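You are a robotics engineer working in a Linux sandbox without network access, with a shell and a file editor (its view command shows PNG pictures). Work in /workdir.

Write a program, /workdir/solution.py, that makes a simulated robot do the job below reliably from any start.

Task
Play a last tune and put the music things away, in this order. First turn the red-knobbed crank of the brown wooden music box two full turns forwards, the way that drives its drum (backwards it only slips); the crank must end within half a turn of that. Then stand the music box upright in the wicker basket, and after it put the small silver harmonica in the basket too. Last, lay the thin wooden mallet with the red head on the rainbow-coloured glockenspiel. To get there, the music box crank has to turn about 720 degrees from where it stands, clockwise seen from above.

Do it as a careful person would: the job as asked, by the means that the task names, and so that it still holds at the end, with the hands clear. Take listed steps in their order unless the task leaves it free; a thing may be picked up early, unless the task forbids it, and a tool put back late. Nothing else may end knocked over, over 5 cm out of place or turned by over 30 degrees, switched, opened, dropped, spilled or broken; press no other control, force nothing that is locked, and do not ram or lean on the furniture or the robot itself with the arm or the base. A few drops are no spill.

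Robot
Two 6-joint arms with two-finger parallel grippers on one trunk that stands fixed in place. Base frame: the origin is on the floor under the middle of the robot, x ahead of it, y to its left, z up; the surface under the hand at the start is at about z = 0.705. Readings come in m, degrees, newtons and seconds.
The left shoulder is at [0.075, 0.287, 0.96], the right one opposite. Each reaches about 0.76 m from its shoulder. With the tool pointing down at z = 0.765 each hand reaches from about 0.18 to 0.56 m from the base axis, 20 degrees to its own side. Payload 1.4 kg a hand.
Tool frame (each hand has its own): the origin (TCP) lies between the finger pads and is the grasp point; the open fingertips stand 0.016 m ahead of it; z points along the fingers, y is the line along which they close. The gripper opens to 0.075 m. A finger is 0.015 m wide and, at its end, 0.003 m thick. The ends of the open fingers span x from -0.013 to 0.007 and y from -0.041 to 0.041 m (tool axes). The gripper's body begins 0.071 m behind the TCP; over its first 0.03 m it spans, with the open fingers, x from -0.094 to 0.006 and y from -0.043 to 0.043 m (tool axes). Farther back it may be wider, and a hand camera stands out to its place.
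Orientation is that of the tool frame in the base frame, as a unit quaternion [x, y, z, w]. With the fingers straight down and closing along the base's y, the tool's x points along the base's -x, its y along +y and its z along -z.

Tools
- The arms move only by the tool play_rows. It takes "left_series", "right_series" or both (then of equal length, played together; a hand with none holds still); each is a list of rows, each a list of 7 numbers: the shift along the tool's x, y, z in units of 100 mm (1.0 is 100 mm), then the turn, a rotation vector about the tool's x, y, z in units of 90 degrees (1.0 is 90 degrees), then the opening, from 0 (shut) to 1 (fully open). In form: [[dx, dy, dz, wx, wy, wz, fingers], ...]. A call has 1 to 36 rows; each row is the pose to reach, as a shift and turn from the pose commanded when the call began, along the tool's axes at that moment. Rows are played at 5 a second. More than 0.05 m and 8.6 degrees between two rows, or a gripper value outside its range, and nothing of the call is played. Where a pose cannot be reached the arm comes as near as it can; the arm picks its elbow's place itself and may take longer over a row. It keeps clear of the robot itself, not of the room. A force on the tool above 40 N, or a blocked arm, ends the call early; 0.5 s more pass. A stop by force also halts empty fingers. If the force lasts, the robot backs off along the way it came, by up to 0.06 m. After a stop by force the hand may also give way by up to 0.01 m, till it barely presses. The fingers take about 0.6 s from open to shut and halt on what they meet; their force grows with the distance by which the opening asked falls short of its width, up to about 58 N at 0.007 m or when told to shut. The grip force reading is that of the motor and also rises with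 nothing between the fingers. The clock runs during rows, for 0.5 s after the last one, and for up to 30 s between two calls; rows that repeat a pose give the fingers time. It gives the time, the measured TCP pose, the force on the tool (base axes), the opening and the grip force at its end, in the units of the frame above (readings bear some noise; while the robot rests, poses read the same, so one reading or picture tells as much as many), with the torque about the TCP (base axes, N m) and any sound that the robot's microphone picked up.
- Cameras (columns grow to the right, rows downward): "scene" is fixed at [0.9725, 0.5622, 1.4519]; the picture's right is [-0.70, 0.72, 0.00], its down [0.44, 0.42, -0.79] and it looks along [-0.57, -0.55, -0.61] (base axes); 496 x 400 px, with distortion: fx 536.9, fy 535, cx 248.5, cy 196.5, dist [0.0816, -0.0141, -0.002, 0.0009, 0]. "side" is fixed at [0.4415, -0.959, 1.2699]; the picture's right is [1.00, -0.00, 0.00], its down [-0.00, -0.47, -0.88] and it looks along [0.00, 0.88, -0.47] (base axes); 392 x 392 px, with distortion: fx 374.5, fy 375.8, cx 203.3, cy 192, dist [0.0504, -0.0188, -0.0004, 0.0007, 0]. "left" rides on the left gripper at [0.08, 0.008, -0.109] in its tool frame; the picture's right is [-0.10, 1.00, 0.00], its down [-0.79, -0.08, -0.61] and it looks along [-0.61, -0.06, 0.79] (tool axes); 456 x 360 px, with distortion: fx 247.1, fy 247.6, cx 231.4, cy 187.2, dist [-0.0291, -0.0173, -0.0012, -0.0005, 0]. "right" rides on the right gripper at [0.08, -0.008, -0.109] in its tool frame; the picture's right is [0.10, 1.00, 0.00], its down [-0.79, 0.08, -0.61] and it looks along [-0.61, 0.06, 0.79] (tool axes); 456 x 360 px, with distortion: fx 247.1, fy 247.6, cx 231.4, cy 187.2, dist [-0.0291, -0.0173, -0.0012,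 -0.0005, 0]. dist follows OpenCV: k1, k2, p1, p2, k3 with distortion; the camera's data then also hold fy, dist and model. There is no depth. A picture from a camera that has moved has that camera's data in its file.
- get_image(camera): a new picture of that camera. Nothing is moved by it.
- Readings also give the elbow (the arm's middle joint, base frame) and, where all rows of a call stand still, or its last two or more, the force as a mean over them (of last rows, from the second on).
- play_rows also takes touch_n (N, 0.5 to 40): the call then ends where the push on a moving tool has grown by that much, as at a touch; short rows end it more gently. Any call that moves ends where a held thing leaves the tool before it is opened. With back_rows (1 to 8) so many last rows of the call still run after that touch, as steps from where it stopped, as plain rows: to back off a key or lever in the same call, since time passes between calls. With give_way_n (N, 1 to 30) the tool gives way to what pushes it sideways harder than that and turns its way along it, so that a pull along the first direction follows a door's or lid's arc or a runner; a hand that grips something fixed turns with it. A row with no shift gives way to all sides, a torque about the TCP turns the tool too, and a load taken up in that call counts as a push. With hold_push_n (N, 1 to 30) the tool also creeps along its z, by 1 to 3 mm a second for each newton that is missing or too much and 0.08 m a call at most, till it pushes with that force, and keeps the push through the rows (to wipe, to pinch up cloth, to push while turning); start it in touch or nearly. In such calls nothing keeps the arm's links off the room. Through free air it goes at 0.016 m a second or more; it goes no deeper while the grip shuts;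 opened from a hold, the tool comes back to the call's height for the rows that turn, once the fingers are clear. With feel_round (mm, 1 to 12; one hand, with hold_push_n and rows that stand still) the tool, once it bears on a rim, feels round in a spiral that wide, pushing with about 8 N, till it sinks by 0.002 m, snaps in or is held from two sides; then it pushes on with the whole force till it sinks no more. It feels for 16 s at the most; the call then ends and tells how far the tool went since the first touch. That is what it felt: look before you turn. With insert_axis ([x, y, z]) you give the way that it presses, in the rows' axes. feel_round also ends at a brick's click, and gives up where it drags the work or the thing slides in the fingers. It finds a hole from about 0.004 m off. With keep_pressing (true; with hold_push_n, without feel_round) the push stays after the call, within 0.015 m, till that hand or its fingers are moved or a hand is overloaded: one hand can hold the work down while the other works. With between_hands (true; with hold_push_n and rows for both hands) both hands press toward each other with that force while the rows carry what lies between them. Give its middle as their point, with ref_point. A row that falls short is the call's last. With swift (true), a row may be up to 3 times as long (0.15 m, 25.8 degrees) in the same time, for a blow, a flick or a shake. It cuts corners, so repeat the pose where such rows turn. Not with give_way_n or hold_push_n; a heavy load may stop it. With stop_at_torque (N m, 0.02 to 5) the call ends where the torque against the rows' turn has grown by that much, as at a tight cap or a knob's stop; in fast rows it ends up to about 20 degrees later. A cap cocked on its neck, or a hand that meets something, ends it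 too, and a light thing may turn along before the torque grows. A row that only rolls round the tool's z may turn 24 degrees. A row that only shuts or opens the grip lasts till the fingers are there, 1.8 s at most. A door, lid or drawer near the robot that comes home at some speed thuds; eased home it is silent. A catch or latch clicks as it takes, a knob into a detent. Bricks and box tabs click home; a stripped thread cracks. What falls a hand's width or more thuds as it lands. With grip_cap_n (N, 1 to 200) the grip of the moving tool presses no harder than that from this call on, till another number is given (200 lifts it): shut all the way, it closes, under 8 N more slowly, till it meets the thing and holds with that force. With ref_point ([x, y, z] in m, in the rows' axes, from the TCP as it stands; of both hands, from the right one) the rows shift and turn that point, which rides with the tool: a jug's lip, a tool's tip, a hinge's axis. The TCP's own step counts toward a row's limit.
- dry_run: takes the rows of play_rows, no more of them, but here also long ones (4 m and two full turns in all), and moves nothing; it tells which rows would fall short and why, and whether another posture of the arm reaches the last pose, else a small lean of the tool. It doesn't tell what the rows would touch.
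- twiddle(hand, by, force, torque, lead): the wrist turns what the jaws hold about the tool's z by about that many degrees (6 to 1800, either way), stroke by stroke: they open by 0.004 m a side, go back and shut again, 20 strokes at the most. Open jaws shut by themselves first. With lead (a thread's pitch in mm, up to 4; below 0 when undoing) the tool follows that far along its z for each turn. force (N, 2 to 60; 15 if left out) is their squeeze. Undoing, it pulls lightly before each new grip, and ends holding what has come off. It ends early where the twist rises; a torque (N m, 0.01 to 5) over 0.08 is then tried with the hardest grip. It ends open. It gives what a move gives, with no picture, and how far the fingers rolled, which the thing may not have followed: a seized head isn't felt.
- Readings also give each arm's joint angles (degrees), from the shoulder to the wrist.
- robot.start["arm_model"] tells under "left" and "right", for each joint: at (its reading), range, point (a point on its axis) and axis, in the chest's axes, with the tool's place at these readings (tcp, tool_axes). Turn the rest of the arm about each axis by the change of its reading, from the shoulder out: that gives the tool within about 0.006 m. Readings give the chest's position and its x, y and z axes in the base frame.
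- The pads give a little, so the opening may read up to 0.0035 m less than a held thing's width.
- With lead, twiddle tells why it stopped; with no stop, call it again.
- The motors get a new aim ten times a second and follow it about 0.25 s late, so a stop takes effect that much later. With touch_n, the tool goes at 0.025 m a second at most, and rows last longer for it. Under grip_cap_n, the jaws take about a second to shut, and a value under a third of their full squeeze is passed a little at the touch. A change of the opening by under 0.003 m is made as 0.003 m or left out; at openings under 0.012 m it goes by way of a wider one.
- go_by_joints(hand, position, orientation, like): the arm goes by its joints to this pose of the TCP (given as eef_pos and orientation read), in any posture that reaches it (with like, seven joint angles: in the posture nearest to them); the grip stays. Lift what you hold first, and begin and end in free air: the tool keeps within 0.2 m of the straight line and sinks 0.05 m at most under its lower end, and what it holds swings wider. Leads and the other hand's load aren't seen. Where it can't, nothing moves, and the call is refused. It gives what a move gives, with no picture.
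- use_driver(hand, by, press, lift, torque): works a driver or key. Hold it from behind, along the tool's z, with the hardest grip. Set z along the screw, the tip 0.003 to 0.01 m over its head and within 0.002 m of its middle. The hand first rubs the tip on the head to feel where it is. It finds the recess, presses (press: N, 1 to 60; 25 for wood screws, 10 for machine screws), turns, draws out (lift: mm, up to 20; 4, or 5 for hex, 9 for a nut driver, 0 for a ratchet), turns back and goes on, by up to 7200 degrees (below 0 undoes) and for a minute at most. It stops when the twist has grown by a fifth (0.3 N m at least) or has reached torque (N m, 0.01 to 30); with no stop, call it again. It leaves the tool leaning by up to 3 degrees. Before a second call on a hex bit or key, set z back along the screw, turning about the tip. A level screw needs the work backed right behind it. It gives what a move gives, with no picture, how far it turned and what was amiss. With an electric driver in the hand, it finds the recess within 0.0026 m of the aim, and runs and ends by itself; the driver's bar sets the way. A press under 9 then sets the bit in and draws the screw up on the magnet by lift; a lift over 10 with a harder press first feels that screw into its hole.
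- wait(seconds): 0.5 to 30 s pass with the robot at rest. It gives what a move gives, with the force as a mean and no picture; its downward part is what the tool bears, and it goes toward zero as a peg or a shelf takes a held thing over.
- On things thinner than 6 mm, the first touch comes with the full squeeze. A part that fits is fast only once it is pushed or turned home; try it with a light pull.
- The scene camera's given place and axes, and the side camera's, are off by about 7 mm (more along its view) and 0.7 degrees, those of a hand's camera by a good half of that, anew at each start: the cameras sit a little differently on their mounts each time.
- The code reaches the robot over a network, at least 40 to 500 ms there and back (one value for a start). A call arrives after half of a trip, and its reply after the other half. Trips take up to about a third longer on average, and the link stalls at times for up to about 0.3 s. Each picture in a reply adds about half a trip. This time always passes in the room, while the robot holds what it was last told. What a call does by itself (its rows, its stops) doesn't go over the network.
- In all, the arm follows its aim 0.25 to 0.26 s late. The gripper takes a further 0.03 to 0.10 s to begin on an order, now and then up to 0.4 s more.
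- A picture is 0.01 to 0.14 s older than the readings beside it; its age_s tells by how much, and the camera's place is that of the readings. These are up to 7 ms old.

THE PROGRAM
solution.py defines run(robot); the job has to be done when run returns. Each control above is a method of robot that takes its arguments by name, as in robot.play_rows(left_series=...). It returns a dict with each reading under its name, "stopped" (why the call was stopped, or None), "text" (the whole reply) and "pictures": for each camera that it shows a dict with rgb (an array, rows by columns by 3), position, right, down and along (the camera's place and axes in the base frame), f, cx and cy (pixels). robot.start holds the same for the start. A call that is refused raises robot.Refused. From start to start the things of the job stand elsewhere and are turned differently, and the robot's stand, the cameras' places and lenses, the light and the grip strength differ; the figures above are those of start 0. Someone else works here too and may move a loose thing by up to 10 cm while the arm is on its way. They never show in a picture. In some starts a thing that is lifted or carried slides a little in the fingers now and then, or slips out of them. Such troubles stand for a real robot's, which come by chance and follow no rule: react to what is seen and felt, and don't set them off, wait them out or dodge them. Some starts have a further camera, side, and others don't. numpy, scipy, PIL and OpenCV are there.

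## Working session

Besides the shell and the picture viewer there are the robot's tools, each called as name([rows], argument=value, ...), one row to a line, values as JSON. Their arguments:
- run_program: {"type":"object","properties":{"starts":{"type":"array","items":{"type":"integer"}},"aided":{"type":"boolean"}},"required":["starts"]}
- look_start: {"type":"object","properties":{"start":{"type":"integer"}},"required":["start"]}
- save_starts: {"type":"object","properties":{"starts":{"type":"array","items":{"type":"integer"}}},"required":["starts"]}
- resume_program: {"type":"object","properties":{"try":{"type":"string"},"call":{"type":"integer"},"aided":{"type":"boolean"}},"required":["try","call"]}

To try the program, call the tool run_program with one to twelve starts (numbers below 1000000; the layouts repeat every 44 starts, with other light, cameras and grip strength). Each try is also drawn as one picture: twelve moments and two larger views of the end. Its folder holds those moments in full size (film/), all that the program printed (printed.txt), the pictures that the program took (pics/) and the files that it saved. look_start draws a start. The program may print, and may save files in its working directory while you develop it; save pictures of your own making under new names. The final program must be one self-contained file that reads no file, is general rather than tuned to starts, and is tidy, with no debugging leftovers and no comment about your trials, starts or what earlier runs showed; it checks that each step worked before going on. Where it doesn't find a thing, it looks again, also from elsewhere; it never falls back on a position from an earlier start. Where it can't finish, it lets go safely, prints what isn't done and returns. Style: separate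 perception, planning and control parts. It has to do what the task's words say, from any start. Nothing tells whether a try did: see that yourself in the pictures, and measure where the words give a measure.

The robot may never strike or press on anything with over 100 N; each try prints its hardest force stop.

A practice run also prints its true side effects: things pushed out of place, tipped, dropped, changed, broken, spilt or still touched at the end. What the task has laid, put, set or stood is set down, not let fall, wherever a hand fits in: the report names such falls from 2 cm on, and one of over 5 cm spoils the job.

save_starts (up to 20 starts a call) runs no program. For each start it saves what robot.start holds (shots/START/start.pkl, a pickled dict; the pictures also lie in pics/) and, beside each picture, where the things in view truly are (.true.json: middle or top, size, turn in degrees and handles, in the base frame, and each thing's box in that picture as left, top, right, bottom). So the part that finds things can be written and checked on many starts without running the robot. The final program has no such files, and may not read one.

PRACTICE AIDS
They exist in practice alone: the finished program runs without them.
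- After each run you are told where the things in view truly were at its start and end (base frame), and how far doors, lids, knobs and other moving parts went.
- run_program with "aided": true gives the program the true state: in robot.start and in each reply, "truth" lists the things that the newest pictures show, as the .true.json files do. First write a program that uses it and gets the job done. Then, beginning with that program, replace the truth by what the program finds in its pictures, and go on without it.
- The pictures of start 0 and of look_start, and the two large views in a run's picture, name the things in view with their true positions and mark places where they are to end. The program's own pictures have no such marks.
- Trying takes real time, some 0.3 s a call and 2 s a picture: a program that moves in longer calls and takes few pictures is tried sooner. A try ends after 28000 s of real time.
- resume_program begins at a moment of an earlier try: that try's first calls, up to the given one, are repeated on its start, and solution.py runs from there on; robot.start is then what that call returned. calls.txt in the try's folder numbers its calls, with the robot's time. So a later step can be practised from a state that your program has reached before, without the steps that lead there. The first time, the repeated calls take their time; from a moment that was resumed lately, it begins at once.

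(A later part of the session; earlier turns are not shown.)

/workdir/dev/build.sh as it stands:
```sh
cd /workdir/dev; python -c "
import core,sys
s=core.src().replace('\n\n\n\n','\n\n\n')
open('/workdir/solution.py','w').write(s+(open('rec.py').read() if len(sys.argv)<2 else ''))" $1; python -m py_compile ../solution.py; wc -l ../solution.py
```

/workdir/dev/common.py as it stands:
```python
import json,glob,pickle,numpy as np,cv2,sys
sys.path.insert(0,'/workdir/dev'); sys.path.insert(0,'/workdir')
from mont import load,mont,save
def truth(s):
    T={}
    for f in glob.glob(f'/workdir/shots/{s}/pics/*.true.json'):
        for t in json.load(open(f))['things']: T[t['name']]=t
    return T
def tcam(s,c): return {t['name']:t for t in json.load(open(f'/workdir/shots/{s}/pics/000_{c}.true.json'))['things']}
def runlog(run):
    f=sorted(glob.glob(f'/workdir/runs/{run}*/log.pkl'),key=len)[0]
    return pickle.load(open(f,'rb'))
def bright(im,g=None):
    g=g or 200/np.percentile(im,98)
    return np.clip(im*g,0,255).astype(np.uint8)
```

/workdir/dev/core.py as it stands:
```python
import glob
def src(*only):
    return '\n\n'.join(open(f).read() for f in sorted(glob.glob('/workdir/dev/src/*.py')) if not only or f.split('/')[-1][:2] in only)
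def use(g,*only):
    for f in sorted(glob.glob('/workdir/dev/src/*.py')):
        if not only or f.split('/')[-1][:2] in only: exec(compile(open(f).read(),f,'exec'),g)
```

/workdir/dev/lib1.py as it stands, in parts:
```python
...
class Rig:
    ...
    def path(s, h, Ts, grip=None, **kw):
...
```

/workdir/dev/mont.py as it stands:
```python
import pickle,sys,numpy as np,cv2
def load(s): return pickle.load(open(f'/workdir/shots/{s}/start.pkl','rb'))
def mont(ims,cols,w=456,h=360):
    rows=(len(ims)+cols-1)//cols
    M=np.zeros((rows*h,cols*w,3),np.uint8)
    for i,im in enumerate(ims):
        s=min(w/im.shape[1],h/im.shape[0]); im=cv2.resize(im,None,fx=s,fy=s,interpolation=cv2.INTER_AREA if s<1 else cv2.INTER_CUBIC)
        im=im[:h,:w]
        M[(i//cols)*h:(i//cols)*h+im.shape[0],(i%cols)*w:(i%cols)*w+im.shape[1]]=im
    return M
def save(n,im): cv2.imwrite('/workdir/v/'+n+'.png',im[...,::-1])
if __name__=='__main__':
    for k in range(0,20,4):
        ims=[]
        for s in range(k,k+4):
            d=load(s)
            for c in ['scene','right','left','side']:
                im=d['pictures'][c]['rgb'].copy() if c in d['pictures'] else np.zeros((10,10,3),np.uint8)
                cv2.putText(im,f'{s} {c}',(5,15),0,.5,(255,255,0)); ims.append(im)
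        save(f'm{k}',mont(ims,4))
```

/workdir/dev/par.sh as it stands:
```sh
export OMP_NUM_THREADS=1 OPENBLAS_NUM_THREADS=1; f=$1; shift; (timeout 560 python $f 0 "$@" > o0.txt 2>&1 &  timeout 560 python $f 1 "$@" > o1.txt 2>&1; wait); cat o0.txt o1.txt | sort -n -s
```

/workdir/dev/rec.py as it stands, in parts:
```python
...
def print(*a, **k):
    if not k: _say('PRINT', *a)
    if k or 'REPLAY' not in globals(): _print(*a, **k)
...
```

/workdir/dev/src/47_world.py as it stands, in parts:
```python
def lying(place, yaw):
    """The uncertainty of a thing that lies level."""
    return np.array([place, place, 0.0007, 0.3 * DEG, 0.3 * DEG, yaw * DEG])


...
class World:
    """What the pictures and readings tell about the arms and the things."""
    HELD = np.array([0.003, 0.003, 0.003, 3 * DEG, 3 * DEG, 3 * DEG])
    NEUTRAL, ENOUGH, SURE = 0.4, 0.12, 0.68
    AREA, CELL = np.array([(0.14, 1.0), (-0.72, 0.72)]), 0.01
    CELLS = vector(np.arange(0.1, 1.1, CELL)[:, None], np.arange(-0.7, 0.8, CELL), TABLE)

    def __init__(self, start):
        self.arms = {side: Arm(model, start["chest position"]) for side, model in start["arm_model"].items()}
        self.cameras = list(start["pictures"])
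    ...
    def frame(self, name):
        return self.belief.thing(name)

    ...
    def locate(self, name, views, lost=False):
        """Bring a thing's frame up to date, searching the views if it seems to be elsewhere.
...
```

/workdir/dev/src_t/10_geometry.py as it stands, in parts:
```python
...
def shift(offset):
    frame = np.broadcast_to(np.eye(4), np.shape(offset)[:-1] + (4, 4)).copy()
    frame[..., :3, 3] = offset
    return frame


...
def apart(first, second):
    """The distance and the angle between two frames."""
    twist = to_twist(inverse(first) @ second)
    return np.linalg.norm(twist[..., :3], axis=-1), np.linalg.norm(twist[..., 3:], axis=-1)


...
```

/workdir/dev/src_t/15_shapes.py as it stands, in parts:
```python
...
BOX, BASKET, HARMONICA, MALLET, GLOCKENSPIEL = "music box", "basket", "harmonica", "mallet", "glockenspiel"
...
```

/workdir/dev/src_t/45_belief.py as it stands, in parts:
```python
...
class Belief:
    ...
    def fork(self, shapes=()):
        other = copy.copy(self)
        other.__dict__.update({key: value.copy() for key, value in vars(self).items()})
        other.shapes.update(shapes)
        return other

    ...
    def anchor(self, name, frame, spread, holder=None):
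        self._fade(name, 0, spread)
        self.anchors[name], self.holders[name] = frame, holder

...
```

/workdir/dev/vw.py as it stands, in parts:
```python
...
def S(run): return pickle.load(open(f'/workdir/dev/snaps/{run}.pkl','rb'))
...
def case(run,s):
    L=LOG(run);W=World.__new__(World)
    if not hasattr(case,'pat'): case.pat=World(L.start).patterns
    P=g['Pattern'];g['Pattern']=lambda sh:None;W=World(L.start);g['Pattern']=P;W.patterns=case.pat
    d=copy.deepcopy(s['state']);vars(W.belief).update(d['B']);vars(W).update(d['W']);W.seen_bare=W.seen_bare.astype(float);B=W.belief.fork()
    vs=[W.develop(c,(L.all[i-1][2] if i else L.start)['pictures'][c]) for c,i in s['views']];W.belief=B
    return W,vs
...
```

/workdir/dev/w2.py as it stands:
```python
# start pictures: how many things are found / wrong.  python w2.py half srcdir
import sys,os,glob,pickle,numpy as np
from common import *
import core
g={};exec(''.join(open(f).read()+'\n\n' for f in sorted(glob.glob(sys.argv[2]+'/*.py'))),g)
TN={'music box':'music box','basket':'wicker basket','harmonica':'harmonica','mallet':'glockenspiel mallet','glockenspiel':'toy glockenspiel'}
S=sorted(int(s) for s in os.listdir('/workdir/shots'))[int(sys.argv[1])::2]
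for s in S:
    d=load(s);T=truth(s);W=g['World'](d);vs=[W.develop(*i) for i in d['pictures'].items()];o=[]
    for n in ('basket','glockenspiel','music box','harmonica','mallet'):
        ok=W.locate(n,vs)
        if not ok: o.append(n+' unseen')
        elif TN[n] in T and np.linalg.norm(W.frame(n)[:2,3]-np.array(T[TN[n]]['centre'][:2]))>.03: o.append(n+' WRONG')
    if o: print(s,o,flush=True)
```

View /workdir/v/a.png

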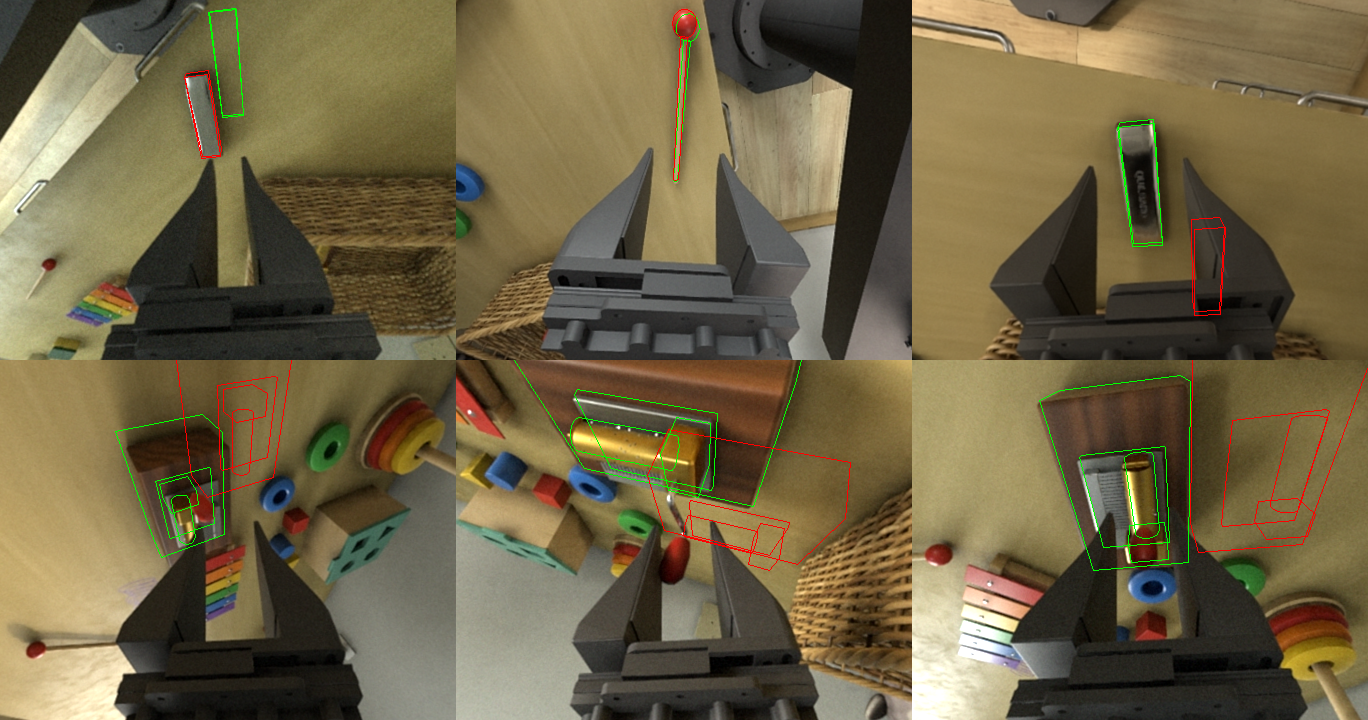

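```bash
cd /workdir/dev; cat > d6.py <<'E'
from vw import *
import glob,os,collections
C=collections.Counter()
runs=sorted(os.path.basename(f)[:-4] for f in glob.glob('snaps/*.pkl'))[int(sys.argv[1])::2]
for run in runs:
  for name in (MALLET,):
    n=0;seen=set()
    for s in S(run):
        if s['name']!=name or n>=2: continue
        B=s['state']['B']
        if name not in B['anchors'] or B['holders'][name]: continue
        hv=[v for v in s['views'] if v[0] in('left','right') and v not in seen and v[1]]
        if not hv or len(s['views'])>1: continue
        seen.add(hv[0]);W,vs=case(run,s);F=W.frame(name)
        if F[2,3]>.709: continue
        n+=1;B=W.belief
        for dx in(-.1,-.06,-.03,.03,.06,.1):
            W.belief=B.fork();W.belief.anchor(name,F@shift([dx,0,0]),lying(.002,1));W.seen_well.add(name)
            ok=W.locate(name,vs);e=apart(F,W.frame(name))[0];r='miss' if not ok else 'ok' if e<.02 else 'WRONG';C[dx,r]+=1
print(sorted(C.items()))
E
bash par.sh d6.py
```

```text
[((-0.1, 'miss'), 17), ((-0.1, 'ok'), 17), ((-0.06, 'miss'), 5), ((-0.06, 'ok'), 29), ((-0.03, 'WRONG'), 1), ((-0.03, 'miss'), 2), ((-0.03, 'ok'), 31), ((0.03, 'WRONG'), 4), ((0.03, 'miss'), 2), ((0.03, 'ok'), 28), ((0.06, 'WRONG'), 11), ((0.06, 'miss'), 2), ((0.06, 'ok'), 21), ((0.1, 'WRONG'), 4), ((0.1, 'miss'), 2), ((0.1, 'ok'), 28)]
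[((-0.1, 'miss'), 19), ((-0.1, 'ok'), 11), ((-0.06, 'ok'), 30), ((-0.03, 'ok'), 30), ((0.03, 'WRONG'), 6), ((0.03, 'ok'), 24), ((0.06, 'WRONG'), 9), ((0.06, 'ok'), 21), ((0.1, 'WRONG'), 3), ((0.1, 'ok'), 27)]
```

```bash
cd /workdir/dev; rm -rf src_t; sed -n 62,68p ../runs/025_start1123/calls.txt | cut -c1-120; timeout 500 python mkres.py 025_start1123 64 old
```

```text
62 142.2 s play_rows
63 144.6 s play_rows
64 146.0 s play_rows
65 146.2 s get_image
66 146.4 s get_image
67 146.6 s get_image
68 148.6 s get_image
2114 ../solution.py
{'basket': '(0.630 0.365 0.704 -172)', 'glockenspiel': '(0.655 -0.285 0.706 -90)', 'music box': '(0.663 -0.055 0.705 90)', 'harmonica': '(0.368 0.139 0.705 -44)', 'mallet': '(0.408 -0.251 0.705 -19)'} {'out': {'right'}, 'side': 'right', 'crank_goal': np.float64(-12.50774852923947), 'slid_from': [], 'fallen': {'music box'}, 'fixed': ['scene', 'side']} {'basket': None, 'glockenspiel': None, 'music box': None, 'harmonica': None, 'mallet': None}
```

resume_program(try="025_start1123", call=64)

```text
start 1123: the program ran to its end; ended at 338 s after 117 calls; force stops 0; side effects: none; picture: runs/027_start1123/film.png
truly, at the start (base frame, m): music box crank middle [0.618, -0.012, 0.812], turned to -0.0 degrees (shut 0.0, open 360.0); music box middle [0.629, -0.07, 0.744], turned 90.0 degrees; basket top [0.625, 0.358, 0.713], turned 8.0 degrees; harmonica middle [0.362, 0.131, 0.715], turned -44.0 degrees; wicker basket middle [0.625, 0.358, 0.77], turned 8.0 degrees; glockenspiel mallet middle [0.403, -0.254, 0.713], turned -19.0 degrees; toy glockenspiel middle [0.649, -0.29, 0.718], turned -90.0 degrees
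truly, at the end (base frame, m): music box crank middle [0.507, 0.349, 0.82], turned to 727.0 degrees (shut 0.0, open 360.0); music box middle [0.563, 0.365, 0.752], turned -172.0 degrees; basket top [0.625, 0.358, 0.713], turned 8.0 degrees; harmonica middle [0.708, 0.335, 0.723], turned 25.0 degrees; wicker basket middle [0.625, 0.358, 0.77], turned 8.0 degrees; glockenspiel mallet middle [0.656, -0.269, 0.738], turned -89.0 degrees; toy glockenspiel middle [0.649, -0.29, 0.718], turned -90.0 degrees
truly, parts that move: music box crank turns from 0 (shut) to 360 (open) degrees: -0 at the start, -0 to 798.7 on the way, 727 at the end; music box drum turns from 0 (shut) to 360 (open) degrees: 0 at the start, 0 to 44.7 on the way, 44.7 at the end; left birch drawer slides from 0 (shut) to 304 (open) mm: 0 at the start, 0 to 0 on the way, 0 at the end; shape sorter lid turns from 0 (shut) to 115 (open) degrees: -0 at the start, -0 to -0 on the way, -0 at the end; middle birch drawer slides from 0 (shut) to 304 (open) mm: 0 at the start, 0 to 0 on the way, 0 at the end; small spray bottle trigger turns from 0 (shut) to 20 (open) degrees: -0 at the start, -0 to -0 on the way, -0 at the end
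```

```bash
cd /workdir/dev; bash build.sh; bash par.sh w2.py src
```

```text
2114 ../solution.py
15 ['mallet unseen']
23 ['basket WRONG']
27 ['basket WRONG']
31 ['basket WRONG']
38 ['basket WRONG']
39 ['mallet unseen']
47 ['basket WRONG']
```

run_program(starts=[2200,2201,2202,2203,2204,2205,2206,2207,2208,2209,2210,2211])

```text
start 2200: the program ran to its end; ended at 346 s after 167 calls; force stops 0; side effects: none; picture: runs/028_start2200/film.png
truly, at the start (base frame, m): music box crank middle [0.365, -0.095, 0.812], turned to -0.0 degrees (shut 0.0, open 360.0); music box middle [0.341, -0.149, 0.744], turned 56.0 degrees; basket top [0.569, 0.172, 0.713], turned 49.0 degrees; harmonica middle [0.26, 0.149, 0.715], turned -14.0 degrees; wicker basket middle [0.569, 0.172, 0.77], turned 49.0 degrees; glockenspiel mallet middle [0.318, -0.415, 0.713], turned 100.0 degrees; toy glockenspiel middle [0.46, -0.384, 0.718], turned -90.0 degrees; music box drum middle [0.328, -0.149, 0.769], turned to 0.0 degrees (shut 0.0, open 360.0); blue stacking ring middle [0.585, -0.214, 0.714], turned -90.0 degrees
truly, at the end (base frame, m): music box crank middle [0.456, 0.146, 0.82], turned to 715.8 degrees (shut 0.0, open 360.0); music box middle [0.509, 0.118, 0.752], turned 139.0 degrees; basket top [0.569, 0.172, 0.713], turned 49.0 degrees; harmonica middle [0.595, 0.204, 0.723], turned -117.0 degrees; wicker basket middle [0.569, 0.172, 0.77], turned 49.0 degrees; glockenspiel mallet middle [0.46, -0.365, 0.738], turned -90.0 degrees; toy glockenspiel middle [0.46, -0.384, 0.718], turned -90.0 degrees
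truly, parts that move: music box crank turns from 0 (shut) to 360 (open) degrees: -0 at the start, -0 to 715.8 on the way, 715.8 at the end; music box drum turns from 0 (shut) to 360 (open) degrees: 0 at the start, 0 to 39.8 on the way, 39.8 at the end; left birch drawer slides from 0 (shut) to 304 (open) mm: 0 at the start, 0 to 0 on the way, 0 at the end; middle birch drawer slides from 0 (shut) to 304 (open) mm: 0 at the start, 0 to 0 on the way, 0 at the end; top grey drawer slides from 0 (shut) to 296 (open) mm: 0 at the start, 0 to 0 on the way, 0 at the end; shape sorter lid turns from 0 (shut) to 115 (open) degrees: -0 at the start, -0 to -0 on the way, -0 at the end

start 2201: the program ran to its end; ended at 521 s after 267 calls; force stops 0; side effects: none; picture: runs/028_start2201/film.png
truly, at the start (base frame, m): music box crank middle [0.624, 0.038, 0.812], turned to -0.0 degrees (shut 0.0, open 360.0); music box middle [0.635, -0.02, 0.744], turned 90.0 degrees; basket top [0.82, 0.282, 0.713], turned -26.0 degrees; harmonica middle [0.374, 0.313, 0.715], turned 146.0 degrees; wicker basket middle [0.82, 0.282, 0.77], turned -26.0 degrees; glockenspiel mallet middle [0.511, -0.15, 0.713], turned 70.0 degrees; toy glockenspiel middle [0.655, -0.24, 0.718], turned -90.0 degrees; middle birch drawer middle [0.481, -0.278, 0.591], slid to 0.0 (shut 0.0, open 0.304); music box drum middle [0.624, -0.027, 0.769], turned to 0.0 degrees (shut 0.0, open 360.0); green hexagon block middle [0.803, -0.299, 0.724], turned -39.0 degrees
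truly, at the end (base frame, m): music box crank middle [0.888, 0.22, 0.82], turned to 693.4 degrees (shut 0.0, open 360.0); music box middle [0.828, 0.226, 0.752], turned -29.0 degrees; basket top [0.808, 0.279, 0.713], turned -30.0 degrees; harmonica middle [0.73, 0.36, 0.723], turned -105.0 degrees; wicker basket middle [0.808, 0.279, 0.77], turned -30.0 degrees; glockenspiel mallet middle [0.657, -0.223, 0.738], turned -92.0 degrees; toy glockenspiel middle [0.655, -0.24, 0.718], turned -90.0 degrees
truly, parts that move: music box crank turns from 0 (shut) to 360 (open) degrees: -0 at the start, -0 to 713 on the way, 693.4 at the end; middle birch drawer slides from 0 (shut) to 304 (open) mm: 0 at the start, 0 to 0 on the way, 0 at the end; music box drum turns from 0 (shut) to 360 (open) degrees: 0 at the start, 0 to 40.1 on the way, 40.1 at the end; left birch drawer slides from 0 (shut) to 304 (open) mm: 0 at the start, 0 to 0 on the way, 0 at the end; shape sorter lid turns from 0 (shut) to 115 (open) degrees: -0 at the start, -0 to -0 on the way, -0 at the end
Trying again: the left arm was stopped in row 7 (left hand): the held thing left the tool; the commanded pose is now the measured one.
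Trying again: the music box left the fingers.

start 2202: the program ran to its end; ended at 257 s after 148 calls; force stops 0; side effects: none; picture: runs/028_start2202/film.png
truly, at the start (base frame, m): music box crank middle [0.45, 0.228, 0.812], turned to -0.0 degrees (shut 0.0, open 360.0); music box middle [0.463, 0.17, 0.744], turned 92.0 degrees; harmonica middle [0.375, 0.489, 0.715], turned 78.0 degrees; wicker basket middle [0.6, 0.435, 0.77], turned 0.0 degrees; glockenspiel mallet middle [0.421, -0.153, 0.713], turned -74.0 degrees; toy glockenspiel middle [0.56, -0.105, 0.718], turned -90.0 degrees; middle birch drawer middle [0.481, -0.328, 0.591], slid to 0.0 (shut 0.0, open 0.304); music box drum middle [0.452, 0.163, 0.769], turned to 0.0 degrees (shut 0.0, open 360.0); green hexagon block middle [0.708, -0.164, 0.724], turned -39.0 degrees; yellow triangle block middle [0.735, -0.108, 0.724], turned -56.0 degrees; blue cylinder block middle [0.708, -0.058, 0.724], turned -73.0 degrees
truly, at the end (base frame, m): music box crank middle [0.481, 0.438, 0.82], turned to 715.3 degrees (shut 0.0, open 360.0); music box middle [0.539, 0.451, 0.752], turned 180.0 degrees; harmonica middle [0.678, 0.435, 0.723], turned 33.0 degrees; wicker basket middle [0.6, 0.435, 0.77], turned 0.0 degrees; glockenspiel mallet middle [0.561, -0.123, 0.738], turned 91.0 degrees; toy glockenspiel middle [0.56, -0.105, 0.718], turned -90.0 degrees; music box drum middle [0.546, 0.44, 0.777], turned to 39.7 degrees (shut 0.0, open 360.0)
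truly, parts that move: music box crank turns from 0 (shut) to 360 (open) degrees: -0 at the start, -0 to 715.4 on the way, 715.3 at the end; middle birch drawer slides from 0 (shut) to 304 (open) mm: 0 at the start, 0 to 0 on the way, 0 at the end; music box drum turns from 0 (shut) to 360 (open) degrees: 0 at the start, 0 to 39.7 on the way, 39.7 at the end; left birch drawer slides from 0 (shut) to 304 (open) mm: 0 at the start, 0 to 0 on the way, 0 at the end; top grey drawer slides from 0 (shut) to 296 (open) mm: 0 at the start, 0 to 0 on the way, 0 at the end; shape sorter lid turns from 0 (shut) to 115 (open) degrees: -0 at the start, -0 to -0 on the way, -0 at the end

start 2203: the program ran to its end; ended at 239 s after 127 calls; force stops 0; side effects: harmonica on the floor; harmonica was dropped, not set down; harmonica was let fall 82 cm into its place; picture: runs/028_start2203/film.png
truly, at the start (base frame, m): music box crank middle [0.426, -0.11, 0.812], turned to -0.0 degrees (shut 0.0, open 360.0); music box middle [0.473, -0.074, 0.744], turned -153.0 degrees; basket top [0.645, 0.257, 0.713], turned 71.0 degrees; harmonica middle [0.347, 0.292, 0.715], turned -154.0 degrees; wicker basket middle [0.645, 0.257, 0.77], turned 71.0 degrees; glockenspiel mallet middle [0.289, -0.16, 0.713], turned 92.0 degrees; toy glockenspiel middle [0.493, -0.281, 0.718], turned -73.0 degrees; music box drum middle [0.484, -0.081, 0.769], turned to 0.0 degrees (shut 0.0, open 360.0)
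truly, at the end (base frame, m): music box crank middle [0.553, 0.196, 0.82], turned to 729.6 degrees (shut 0.0, open 360.0); music box middle [0.609, 0.182, 0.752], turned 160.0 degrees; basket top [0.645, 0.257, 0.713], turned 71.0 degrees; harmonica middle [-0.078, 0.312, 0.01], turned -29.0 degrees; wicker basket middle [0.645, 0.257, 0.77], turned 71.0 degrees; glockenspiel mallet middle [0.289, -0.16, 0.713], turned 92.0 degrees; toy glockenspiel middle [0.493, -0.281, 0.718], turned -73.0 degrees
truly, parts that move: music box crank turns from 0 (shut) to 360 (open) degrees: -0 at the start, -0 to 729.6 on the way, 729.6 at the end; music box drum turns from 0 (shut) to 360 (open) degrees: 0 at the start, 0 to 40.5 on the way, 40.5 at the end; left birch drawer slides from 0 (shut) to 304 (open) mm: 0 at the start, 0 to 0 on the way, 0 at the end; middle birch drawer slides from 0 (shut) to 304 (open) mm: 0 at the start, 0 to 0 on the way, 0 at the end; shape sorter lid turns from 0 (shut) to 115 (open) degrees: -0 at the start, -0 to -0 on the way, -0 at the end; top grey drawer slides from 0 (shut) to 296 (open) mm: 0 at the start, 0 to 0 on the way, 0 at the end; middle grey drawer slides from 0 (shut) to 296 (open) mm: 0 at the start, 0 to 0 on the way, 0 at the end
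Trying again: the left arm was stopped in row 10 (left hand): the held thing left the tool; the commanded pose is now the measured one.
Trying again: the harmonica left the fingers.
Not done: putting the harmonica in the basket (the harmonica was not found).
Not done: laying the mallet on the glockenspiel (it has to wait for putting the harmonica in the basket).

start 2204: the program ran to its end; ended at 389 s after 201 calls; force stops 0; side effects: none; picture: runs/028_start2204/film.png
truly, at the start (base frame, m): music box crank middle [0.526, -0.048, 0.812], turned to -0.0 degrees (shut 0.0, open 360.0); music box middle [0.549, 0.007, 0.744], turned -124.0 degrees; harmonica middle [0.332, 0.255, 0.715], turned -94.0 degrees; wicker basket middle [0.578, 0.318, 0.77], turned -8.0 degrees; glockenspiel mallet middle [0.415, -0.162, 0.713], turned 82.0 degrees; toy glockenspiel middle [0.573, -0.208, 0.718], turned 83.0 degrees; music box drum middle [0.562, 0.007, 0.769], turned to 0.0 degrees (shut 0.0, open 360.0)
truly, at the end (base frame, m): music box crank middle [0.586, 0.343, 0.82], turned to 713.0 degrees (shut 0.0, open 360.0); music box middle [0.526, 0.338, 0.752], turned -10.0 degrees; harmonica middle [0.644, 0.271, 0.723], turned -174.0 degrees; wicker basket middle [0.583, 0.31, 0.77], turned -10.0 degrees; glockenspiel mallet middle [0.574, -0.191, 0.738], turned -96.0 degrees; toy glockenspiel middle [0.573, -0.208, 0.718], turned 83.0 degrees
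truly, parts that move: music box crank turns from 0 (shut) to 360 (open) degrees: -0 at the start, -0 to 724 on the way, 713 at the end; music box drum turns from 0 (shut) to 360 (open) degrees: 0 at the start, 0 to 40.2 on the way, 40.2 at the end; left birch drawer slides from 0 (shut) to 304 (open) mm: 0 at the start, 0 to 0 on the way, 0 at the end; shape sorter lid turns from 0 (shut) to 115 (open) degrees: -0 at the start, -0 to -0 on the way, -0 at the end; top grey drawer slides from 0 (shut) to 296 (open) mm: 0 at the start, 0 to 0 on the way, 0 at the end; middle birch drawer slides from 0 (shut) to 304 (open) mm: 0 at the start, 0 to 0 on the way, 0 at the end
Trying again: the music box is not where it was.

start 2205: the program ran to its end; ended at 240 s after 131 calls; force stops 0; side effects: none; picture: runs/028_start2205/film.png
truly, at the start (base frame, m): music box crank middle [0.512, -0.033, 0.812], turned to -0.0 degrees (shut 0.0, open 360.0); music box middle [0.453, -0.033, 0.744], turned -11.0 degrees; basket top [0.652, 0.269, 0.713], turned -93.0 degrees; harmonica middle [0.324, 0.242, 0.715], turned -96.0 degrees; wicker basket middle [0.652, 0.269, 0.77], turned -93.0 degrees; glockenspiel mallet middle [0.336, -0.296, 0.713], turned 52.0 degrees; toy glockenspiel middle [0.51, -0.287, 0.718], turned -90.0 degrees; music box drum middle [0.448, -0.021, 0.769], turned to 0.0 degrees (shut 0.0, open 360.0)
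truly, at the end (base frame, m): music box crank middle [0.674, 0.383, 0.82], turned to 722.0 degrees (shut 0.0, open 360.0); music box middle [0.666, 0.325, 0.752], turned 73.0 degrees; harmonica middle [0.63, 0.2, 0.723], turned 102.0 degrees; wicker basket middle [0.652, 0.269, 0.77], turned -93.0 degrees; glockenspiel mallet middle [0.51, -0.269, 0.738], turned -91.0 degrees; toy glockenspiel middle [0.51, -0.287, 0.718], turned -90.0 degrees
truly, parts that move: music box crank turns from 0 (shut) to 360 (open) degrees: -0 at the start, -0 to 722 on the way, 722 at the end; music box drum turns from 0 (shut) to 360 (open) degrees: 0 at the start, 0 to 40.1 on the way, 40.1 at the end; left birch drawer slides from 0 (shut) to 304 (open) mm: 0 at the start, 0 to 0 on the way, 0 at the end; shape sorter lid turns from 0 (shut) to 115 (open) degrees: -0 at the start, -0 to -0 on the way, -0 at the end

start 2206: the program ran to its end; ended at 256 s after 130 calls; force stops 0; side effects: none; picture: runs/028_start2206/film.png
truly, at the start (base frame, m): music box crank middle [0.554, 0.003, 0.812], turned to -0.0 degrees (shut 0.0, open 360.0); music box middle [0.495, -0.002, 0.744], turned -6.0 degrees; basket top [0.589, 0.358, 0.713], turned -80.0 degrees; harmonica middle [0.301, 0.409, 0.715], turned -96.0 degrees; wicker basket middle [0.589, 0.358, 0.77], turned -80.0 degrees; glockenspiel mallet middle [0.31, -0.006, 0.713], turned -109.0 degrees; toy glockenspiel middle [0.517, -0.262, 0.718], turned -68.0 degrees; middle birch drawer middle [0.431, -0.328, 0.591], slid to 0.0 (shut 0.0, open 0.304); green hexagon block middle [0.658, -0.22, 0.724], turned -39.0 degrees; music box drum middle [0.489, 0.01, 0.769], turned to 0.0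 degrees (shut 0.0, open 360.0); yellow triangle block middle [0.685, -0.164, 0.724], turned -56.0 degrees; blue cylinder block middle [0.658, -0.114, 0.724], turned -73.0 degrees; red cube block middle [0.68, -0.061, 0.721], turned -90.0 degrees; blue stacking ring middle [0.635, 0.009, 0.714], turned -90.0 degrees
truly, at the end (base frame, m): music box crank middle [0.587, 0.243, 0.82], turned to 716.8 degrees (shut 0.0, open 360.0); music box middle [0.563, 0.298, 0.752], turned -79.0 degrees; harmonica middle [0.632, 0.427, 0.723], turned -81.0 degrees; wicker basket middle [0.589, 0.358, 0.77], turned -80.0 degrees; glockenspiel mallet middle [0.511, -0.243, 0.738], turned -69.0 degrees; toy glockenspiel middle [0.517, -0.262, 0.718], turned -68.0 degrees
truly, parts that move: music box crank turns from 0 (shut) to 360 (open) degrees: -0 at the start, -0 to 717.7 on the way, 716.8 at the end; middle birch drawer slides from 0 (shut) to 304 (open) mm: 0 at the start, 0 to 0 on the way, 0 at the end; music box drum turns from 0 (shut) to 360 (open) degrees: 0 at the start, 0 to 39.9 on the way, 39.9 at the end; shape sorter lid turns from 0 (shut) to 115 (open) degrees: -0 at the start, -0 to -0 on the way, -0 at the end; left birch drawer slides from 0 (shut) to 304 (open) mm: 0 at the start, 0 to 0 on the way, 0 at the end; top grey drawer slides from 0 (shut) to 296 (open) mm: 0 at the start, 0 to 0 on the way, 0 at the end

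start 2207: the program ran to its end; ended at 269 s after 150 calls; force stops 0; side effects: none; picture: runs/028_start2207/film.png
truly, at the start (base frame, m): music box crank middle [0.433, -0.29, 0.812], turned to -0.0 degrees (shut 0.0, open 360.0); music box middle [0.46, -0.237, 0.744], turned -127.0 degrees; basket top [0.585, 0.253, 0.713], turned -15.0 degrees; harmonica middle [0.266, -0.02, 0.715], turned 160.0 degrees; wicker basket middle [0.585, 0.253, 0.77], turned -15.0 degrees; glockenspiel mallet middle [0.272, -0.329, 0.713], turned 134.0 degrees; toy glockenspiel middle [0.444, -0.452, 0.718], turned -81.0 degrees; music box drum middle [0.473, -0.238, 0.769], turned to 0.0 degrees (shut 0.0, open 360.0); middle birch drawer middle [0.381, -0.278, 0.591], slid to 0.0 (shut 0.0, open 0.304); blue stacking ring middle [0.585, -0.207, 0.714], turned -90.0 degrees
truly, at the end (base frame, m): music box crank middle [0.592, 0.298, 0.82], turned to 714.4 degrees (shut 0.0, open 360.0); music box middle [0.532, 0.3, 0.752], turned -15.0 degrees; basket top [0.585, 0.253, 0.713], turned -15.0 degrees; harmonica middle [0.581, 0.206, 0.723], turned -177.0 degrees; wicker basket middle [0.585, 0.253, 0.77], turned -15.0 degrees; glockenspiel mallet middle [0.447, -0.468, 0.738], turned 99.0 degrees; toy glockenspiel middle [0.444, -0.452, 0.718], turned -81.0 degrees
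truly, parts that move: music box crank turns from 0 (shut) to 360 (open) degrees: -0 at the start, -0 to 715.8 on the way, 714.4 at the end; music box drum turns from 0 (shut) to 360 (open) degrees: 0 at the start, 0 to 39.8 on the way, 39.8 at the end; middle birch drawer slides from 0 (shut) to 304 (open) mm: 0 at the start, 0 to 0 on the way, 0 at the end; shape sorter lid turns from 0 (shut) to 115 (open) degrees: -0 at the start, -0 to -0 on the way, -0 at the end; left birch drawer slides from 0 (shut) to 304 (open) mm: 0 at the start, 0 to 0 on the way, 0 at the end; right birch drawer slides from 0 (shut) to 304 (open) mm: 0 at the start, 0 to 0 on the way, 0 at the end

start 2208: the program ran to its end; ended at 385 s after 187 calls; force stops 0; side effects: none; picture: runs/028_start2208/film.png
truly, at the start (base frame, m): music box crank middle [0.534, -0.102, 0.812], turned to -0.0 degrees (shut 0.0, open 360.0); music box middle [0.569, -0.15, 0.744], turned 115.0 degrees; basket top [0.686, 0.213, 0.713], turned -75.0 degrees; harmonica middle [0.366, 0.143, 0.715], turned -80.0 degrees; wicker basket middle [0.686, 0.213, 0.77], turned -75.0 degrees; glockenspiel mallet middle [0.421, -0.248, 0.713], turned -82.0 degrees; toy glockenspiel middle [0.562, -0.426, 0.718], turned -66.0 degrees; music box drum middle [0.562, -0.161, 0.769], turned to 0.0 degrees (shut 0.0, open 360.0)
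truly, at the end (base frame, m): music box crank middle [0.612, 0.264, 0.82], turned to 713.6 degrees (shut 0.0, open 360.0); music box middle [0.665, 0.293, 0.752], turned -165.0 degrees; basket top [0.687, 0.217, 0.713], turned -75.0 degrees; harmonica middle [0.722, 0.169, 0.723], turned -104.0 degrees; wicker basket middle [0.687, 0.217, 0.77], turned -75.0 degrees; glockenspiel mallet middle [0.572, -0.442, 0.738], turned 115.0 degrees; toy glockenspiel middle [0.562, -0.426, 0.718], turned -66.0 degrees
truly, parts that move: music box crank turns from 0 (shut) to 360 (open) degrees: -0 at the start, -0 to 715.3 on the way, 713.6 at the end; music box drum turns from 0 (shut) to 360 (open) degrees: 0 at the start, 0 to 39.8 on the way, 39.8 at the end; middle birch drawer slides from 0 (shut) to 304 (open) mm: 0 at the start, 0 to 0 on the way, 0 at the end; left birch drawer slides from 0 (shut) to 304 (open) mm: 0 at the start, 0 to 0 on the way, 0 at the end; shape sorter lid turns from 0 (shut) to 115 (open) degrees: -0 at the start, -0 to -0 on the way, -0 at the end

start 2209: the program ran to its end; ended at 466 s after 243 calls; force stops 0; side effects: none; picture: runs/028_start2209/film.png
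truly, at the start (base frame, m): music box crank middle [0.45, -0.262, 0.812], turned to -0.0 degrees (shut 0.0, open 360.0); music box middle [0.503, -0.236, 0.744], turned -165.0 degrees; basket top [0.736, 0.156, 0.713], turned -80.0 degrees; harmonica middle [0.396, 0.044, 0.715], turned -95.0 degrees; wicker basket middle [0.736, 0.156, 0.77], turned -80.0 degrees; glockenspiel mallet middle [0.344, -0.24, 0.713], turned 73.0 degrees; toy glockenspiel middle [0.558, -0.46, 0.718], turned 61.0 degrees; music box drum middle [0.513, -0.245, 0.769], turned to 0.0 degrees (shut 0.0, open 360.0)
truly, at the end (base frame, m): music box crank middle [0.665, 0.211, 0.82], turned to 708.0 degrees (shut 0.0, open 360.0); music box middle [0.719, 0.237, 0.752], turned -171.0 degrees; basket top [0.739, 0.154, 0.713], turned -81.0 degrees; harmonica middle [0.786, 0.07, 0.723], turned -38.0 degrees; wicker basket middle [0.739, 0.154, 0.77], turned -81.0 degrees; glockenspiel mallet middle [0.568, -0.445, 0.738], turned -119.0 degrees; toy glockenspiel middle [0.559, -0.461, 0.718], turned 61.0 degrees
truly, parts that move: music box crank turns from 0 (shut) to 360 (open) degrees: -0 at the start, -0 to 720.2 on the way, 708 at the end; music box drum turns from 0 (shut) to 360 (open) degrees: 0 at the start, 0 to 42.1 on the way, 42.1 at the end; middle birch drawer slides from 0 (shut) to 304 (open) mm: 0 at the start, 0 to 0 on the way, 0 at the end; shape sorter lid turns from 0 (shut) to 115 (open) degrees: -0 at the start, -0 to -0 on the way, -0 at the end; left birch drawer slides from 0 (shut) to 304 (open) mm: 0 at the start, 0 to 0 on the way, 0 at the end
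Trying again: the music box is not where it was.
Trying again: the right arm was stopped in row 10 (right hand): the held thing left the tool; the commanded pose is now the measured one.
Trying again: the music box left the fingers.

start 2210: the program ran to its end; ended at 392 s after 213 calls; force stops 0; side effects: none; picture: runs/028_start2210/film.png
truly, at the start (base frame, m): music box crank middle [0.609, 0.038, 0.812], turned to -0.0 degrees (shut 0.0, open 360.0); music box middle [0.62, -0.02, 0.744], turned 90.0 degrees; basket top [0.686, 0.371, 0.713], turned 96.0 degrees; harmonica middle [0.35, 0.222, 0.715], turned -68.0 degrees; wicker basket middle [0.686, 0.371, 0.77], turned 96.0 degrees; glockenspiel mallet middle [0.418, -0.268, 0.713], turned 130.0 degrees; toy glockenspiel middle [0.64, -0.24, 0.718], turned -90.0 degrees; music box drum middle [0.609, -0.027, 0.769], turned to 0.0 degrees (shut 0.0, open 360.0); left birch drawer middle [0.381, 0.144, 0.591], slid to 0.0 (shut 0.0, open 0.304)
truly, at the end (base frame, m): music box crank middle [0.689, 0.502, 0.82], turned to 711.7 degrees (shut 0.0, open 360.0); music box middle [0.694, 0.442, 0.752], turned 81.0 degrees; basket top [0.685, 0.373, 0.713], turned 96.0 degrees; harmonica middle [0.669, 0.301, 0.723], turned -68.0 degrees; wicker basket middle [0.685, 0.373, 0.77], turned 96.0 degrees; glockenspiel mallet middle [0.644, -0.258, 0.738], turned 91.0 degrees; toy glockenspiel middle [0.64, -0.24, 0.718], turned -90.0 degrees; sponge middle [0.535, -0.685, 0.721]
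truly, parts that move: music box crank turns from 0 (shut) to 360 (open) degrees: -0 at the start, -0 to 714.4 on the way, 711.7 at the end; music box drum turns from 0 (shut) to 360 (open) degrees: 0 at the start, 0 to 39.7 on the way, 39.7 at the end; left birch drawer slides from 0 (shut) to 304 (open) mm: 0 at the start, 0 to 0 on the way, 0 at the end; middle birch drawer slides from 0 (shut) to 304 (open) mm: 0 at the start, 0 to 0 on the way, 0 at the end; top grey drawer slides from 0 (shut) to 296 (open) mm: 0 at the start, 0 to 0 on the way, 0 at the end; shape sorter lid turns from 0 (shut) to 115 (open) degrees: -0 at the start, -0 to -0 on the way, -0 at the end

start 2211: the program ran to its end; ended at 263 s after 162 calls; force stops 0; side effects: none; picture: runs/028_start2211/film.png
truly, at the start (base frame, m): music box crank middle [0.478, -0.15, 0.812], turned to -0.0 degrees (shut 0.0, open 360.0); music box middle [0.454, -0.204, 0.744], turned 55.0 degrees; basket top [0.53, 0.207, 0.713], turned -161.0 degrees; harmonica middle [0.287, -0.056, 0.715], turned -68.0 degrees; wicker basket middle [0.53, 0.207, 0.77], turned -161.0 degrees; glockenspiel mallet middle [0.359, -0.443, 0.713], turned 132.0 degrees; toy glockenspiel middle [0.51, -0.468, 0.718], turned -90.0 degrees; music box drum middle [0.441, -0.204, 0.769], turned to 0.0 degrees (shut 0.0, open 360.0); blue stacking ring middle [0.635, -0.298, 0.714], turned -90.0 degrees
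truly, at the end (base frame, m): music box crank middle [0.428, 0.235, 0.82], turned to 715.3 degrees (shut 0.0, open 360.0); music box middle [0.46, 0.185, 0.752], turned 109.0 degrees; basket top [0.53, 0.207, 0.713], turned -161.0 degrees; harmonica middle [0.579, 0.247, 0.723], turned 35.0 degrees; wicker basket middle [0.53, 0.207, 0.77], turned -161.0 degrees; glockenspiel mallet middle [0.511, -0.485, 0.738], turned 91.0 degrees; toy glockenspiel middle [0.51, -0.468, 0.718], turned -90.0 degrees
truly, parts that move: music box crank turns from 0 (shut) to 360 (open) degrees: -0 at the start, -0 to 716.6 on the way, 715.3 at the end; music box drum turns from 0 (shut) to 360 (open) degrees: 0 at the start, 0 to 40.6 on the way, 40.6 at the end; middle birch drawer slides from 0 (shut) to 304 (open) mm: 0 at the start, 0 to 0 on the way, 0 at the end; left birch drawer slides from 0 (shut) to 304 (open) mm: 0 at the start, 0 to 0 on the way, 0 at the end; right birch drawer slides from 0 (shut) to 304 (open) mm: 0 at the start, 0 to 0 on the way, 0 at the end; shape sorter lid turns from 0 (shut) to 115 (open) degrees: -0 at the start, -0 to -0 on the way, -0 at the end
Trying again: the right arm was stopped in row 6 (right hand): the held thing left the tool; the commanded pose is now the measured one.
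Trying again: the music box left the fingers.
Trying again: the left arm was stopped in row 7 (left hand): the held thing left the tool; the commanded pose is now the measured one.
Trying again: the music box left the fingers.
```

```bash
cd /workdir; d=runs/028_start2203; cut -c1-170 $d/trace.txt | grep -v "locate \(music\|malle\|glock\|baske\)" | awk '$1>=66 && $1<=96'; cd dev; python - <<'E'
import pickle,numpy as np
s,L=pickle.load(open('/workdir/runs/028_start2203/log.pkl','rb'))
for i,(k,a,r) in enumerate(L):
    if k=='play_rows' and r['stopped']: print(i+1,r['text'][:900]);print(np.round(a['left_series'],2)[:,:6]);print(L[i+1][2]['text'][-300:])
E
```

```text
 68 follow l to (0.593 0.173 0.795 160) lean 18 el 39 off [-6, 0, 3] F [-3, 1, 2] w 0.0298 
 69 fingers left ask 0.0458 got 0.0457 
 70 follow l to (0.590 0.173 0.888 160) lean 22 el 39 off [-3, 1, -4] F [-8, 1, -3] w 0.0457 
 73 locate harmo ok (0.356 0.295 0.705 26) sc 0.96/0.6 si 0.89/0.5 le 0.00/0.0  
 76 locate harmo ok (0.357 0.295 0.705 25) sc 0.96/0.6 si 0.91/0.5 le 0.00/0.0  
 76 basket_aid None 
 76 transfer harmonica left g[12] cost 2.0 (0.663 0.319 0.713 -110) 
 77 follow l to (0.339 0.286 0.888 -155) lean 12 el 101 off [-1, 0, 1] F [3, -1, 0] w 0.0538 
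 78 locate harmo ok (0.357 0.292 0.705 26) le 0.96/1.0  
 79 follow l to (0.339 0.283 0.761 -154) lean 12 el 111 off [-3, -1, -1] F [0, 0, 3] w 0.0538 
 80 locate harmo ok (0.358 0.290 0.705 26) le 0.73/1.0  
 81 follow l to (0.340 0.281 0.726 -154) lean 12 el 110 off [-4, -1, -1] F [-1, 0, 2] w 0.0538 
 82 locate harmo ok (0.358 0.290 0.705 26) le 0.72/0.8  
 83 follow l to (0.340 0.281 0.726 -154) lean 12 el 110 off [0, 0, 0] F [-2, -1, 1] w 0.0538 
 84 fingers left ask 0.0000 got 0.0274 
 85 PRINT Trying again: the left arm was stopped in row 10 (left hand): the held thing left the tool; the commanded pose is now the measured one.
 85 PRINT Trying again: the harmonica left the fingers.
 86 fingers left ask 0.0160 got 0.0160 
 89 locate harmo UNSEEN (0.359 0.289 0.705 26) sc 0.00/0.6 si 0.00/0.5 le 0.00/0.8 +39  
 90 follow l to (0.320 0.291 0.930 178) lean 0 el 108 off [2, 0, 1] F [4, 0, 0] w 0.0160 
 93 locate harmo UNSEEN (0.359 0.289 0.705 26) le 0.00/1.0 sc 0.00/0.6 si 0.00/0.5 +72  
 94 follow l to (0.296 0.344 0.930 -170) lean 0 el 113 off [-1, 1, -1] F [3, 0, 0] w 0.0160 
85 time: 177.6
left_eef_pos: [0.3303, 0.2812, 0.8939]
left_orientation: [-0.225, 0.965, -0.023, -0.13]
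left_wrist_force: [-0.8, -0.5, -2.7]
left_wrist_torque: [-0.01, -0.05, -0.02]
left_gripper_width: 0.0
left_grasp_force: 39.3
left_joint angles: [-2.9, 24.5, 0.0, 99.1, 70.6, 84.7, 22.8]
left_elbow: [0.189, 0.306, 1.1999]
right_eef_pos: [0.1964, -0.5568, 0.999]
right_orientation: [0.477, 0.879, 0.0, -0.012]
right_wrist_force: [0.3, -1.5, 0.3]
right_wrist_torque: [-0.02, 0.04, -0.03]
right_gripper_width: 0.0748
right_grasp_force: 0.1
right_joint angles: [-61.0, 15.0, 0.0, 83.5, 82.7, 90.7, -4.0]
right_elbow: [0.1029, -0.3769, 1.215]
left joints allow a turn about the tool's z of: [150.0, -90.0]
chest position: [0.0001, 0.0001, 0.9601]
chest axes: [[1.0, 0.0, 0.0], [0.0, 1.0, 0.0], [0.0, 0.0, 1.0]]
stopped in row 10 (left hand): the held thing left the tool; the commanded pose is now the meas
[[ 0.02 -0.01 -0.19  0.   -0.01 -0.  ]
 [ 0.07 -0.01 -0.37  0.   -0.01 -0.  ]
 [ 0.12 -0.01 -0.55  0.   -0.01 -0.  ]
 [ 0.17 -0.01 -0.74  0.   -0.01 -0.  ]
 [ 0.22 -0.   -0.92  0.   -0.01 -0.  ]
 [ 0.27 -0.   -1.1   0.   -0.01 -0.  ]
 [ 0.33  0.   -1.29  0.   -0.01 -0.  ]
 [ 0.38  0.   -1.47  0.   -0.01 -0.  ]
 [ 0.43  0.01 -1.65  0.   -0.01 -0.  ]
 [ 0.43  0.01 -1.65  0.   -0.01 -0.  ]]
ht_grasp_force: 0.0
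right_joint angles: [-61.0, 15.0, 0.0, 83.5, 82.7, 90.7, -4.0]
right_elbow: [0.1029, -0.3769, 1.215]
left joints allow a turn about the tool's z of: [150.0, -90.0]
chest position: [0.0001, 0.0001, 0.9601]
chest axes: [[1.0, 0.0, 0.0], [0.0, 1.0, 0.0], [0.0, 0.0, 1.0]]
heard: thud
```

```bash
cd /workdir/dev; cat > d7.py <<'E'
from common import *
import pickle,sys,cv2
s,L=pickle.load(open('/workdir/runs/%s/log.pkl'%sys.argv[1],'rb'));ims=[]
for c in sys.argv[2:]:
    k,a,r=L[int(c)-1];im=r['pictures'][a['camera']]['rgb'].copy();cv2.putText(im,c+a['camera'],(5,18),0,.6,(255,255,255));ims.append(im)
save('a',mont(ims,3,456,360))
E
rm -f ../v/a.png; python d7.py 028_start2203 78 82 87 88 89 91
```

```text
(no output)
```

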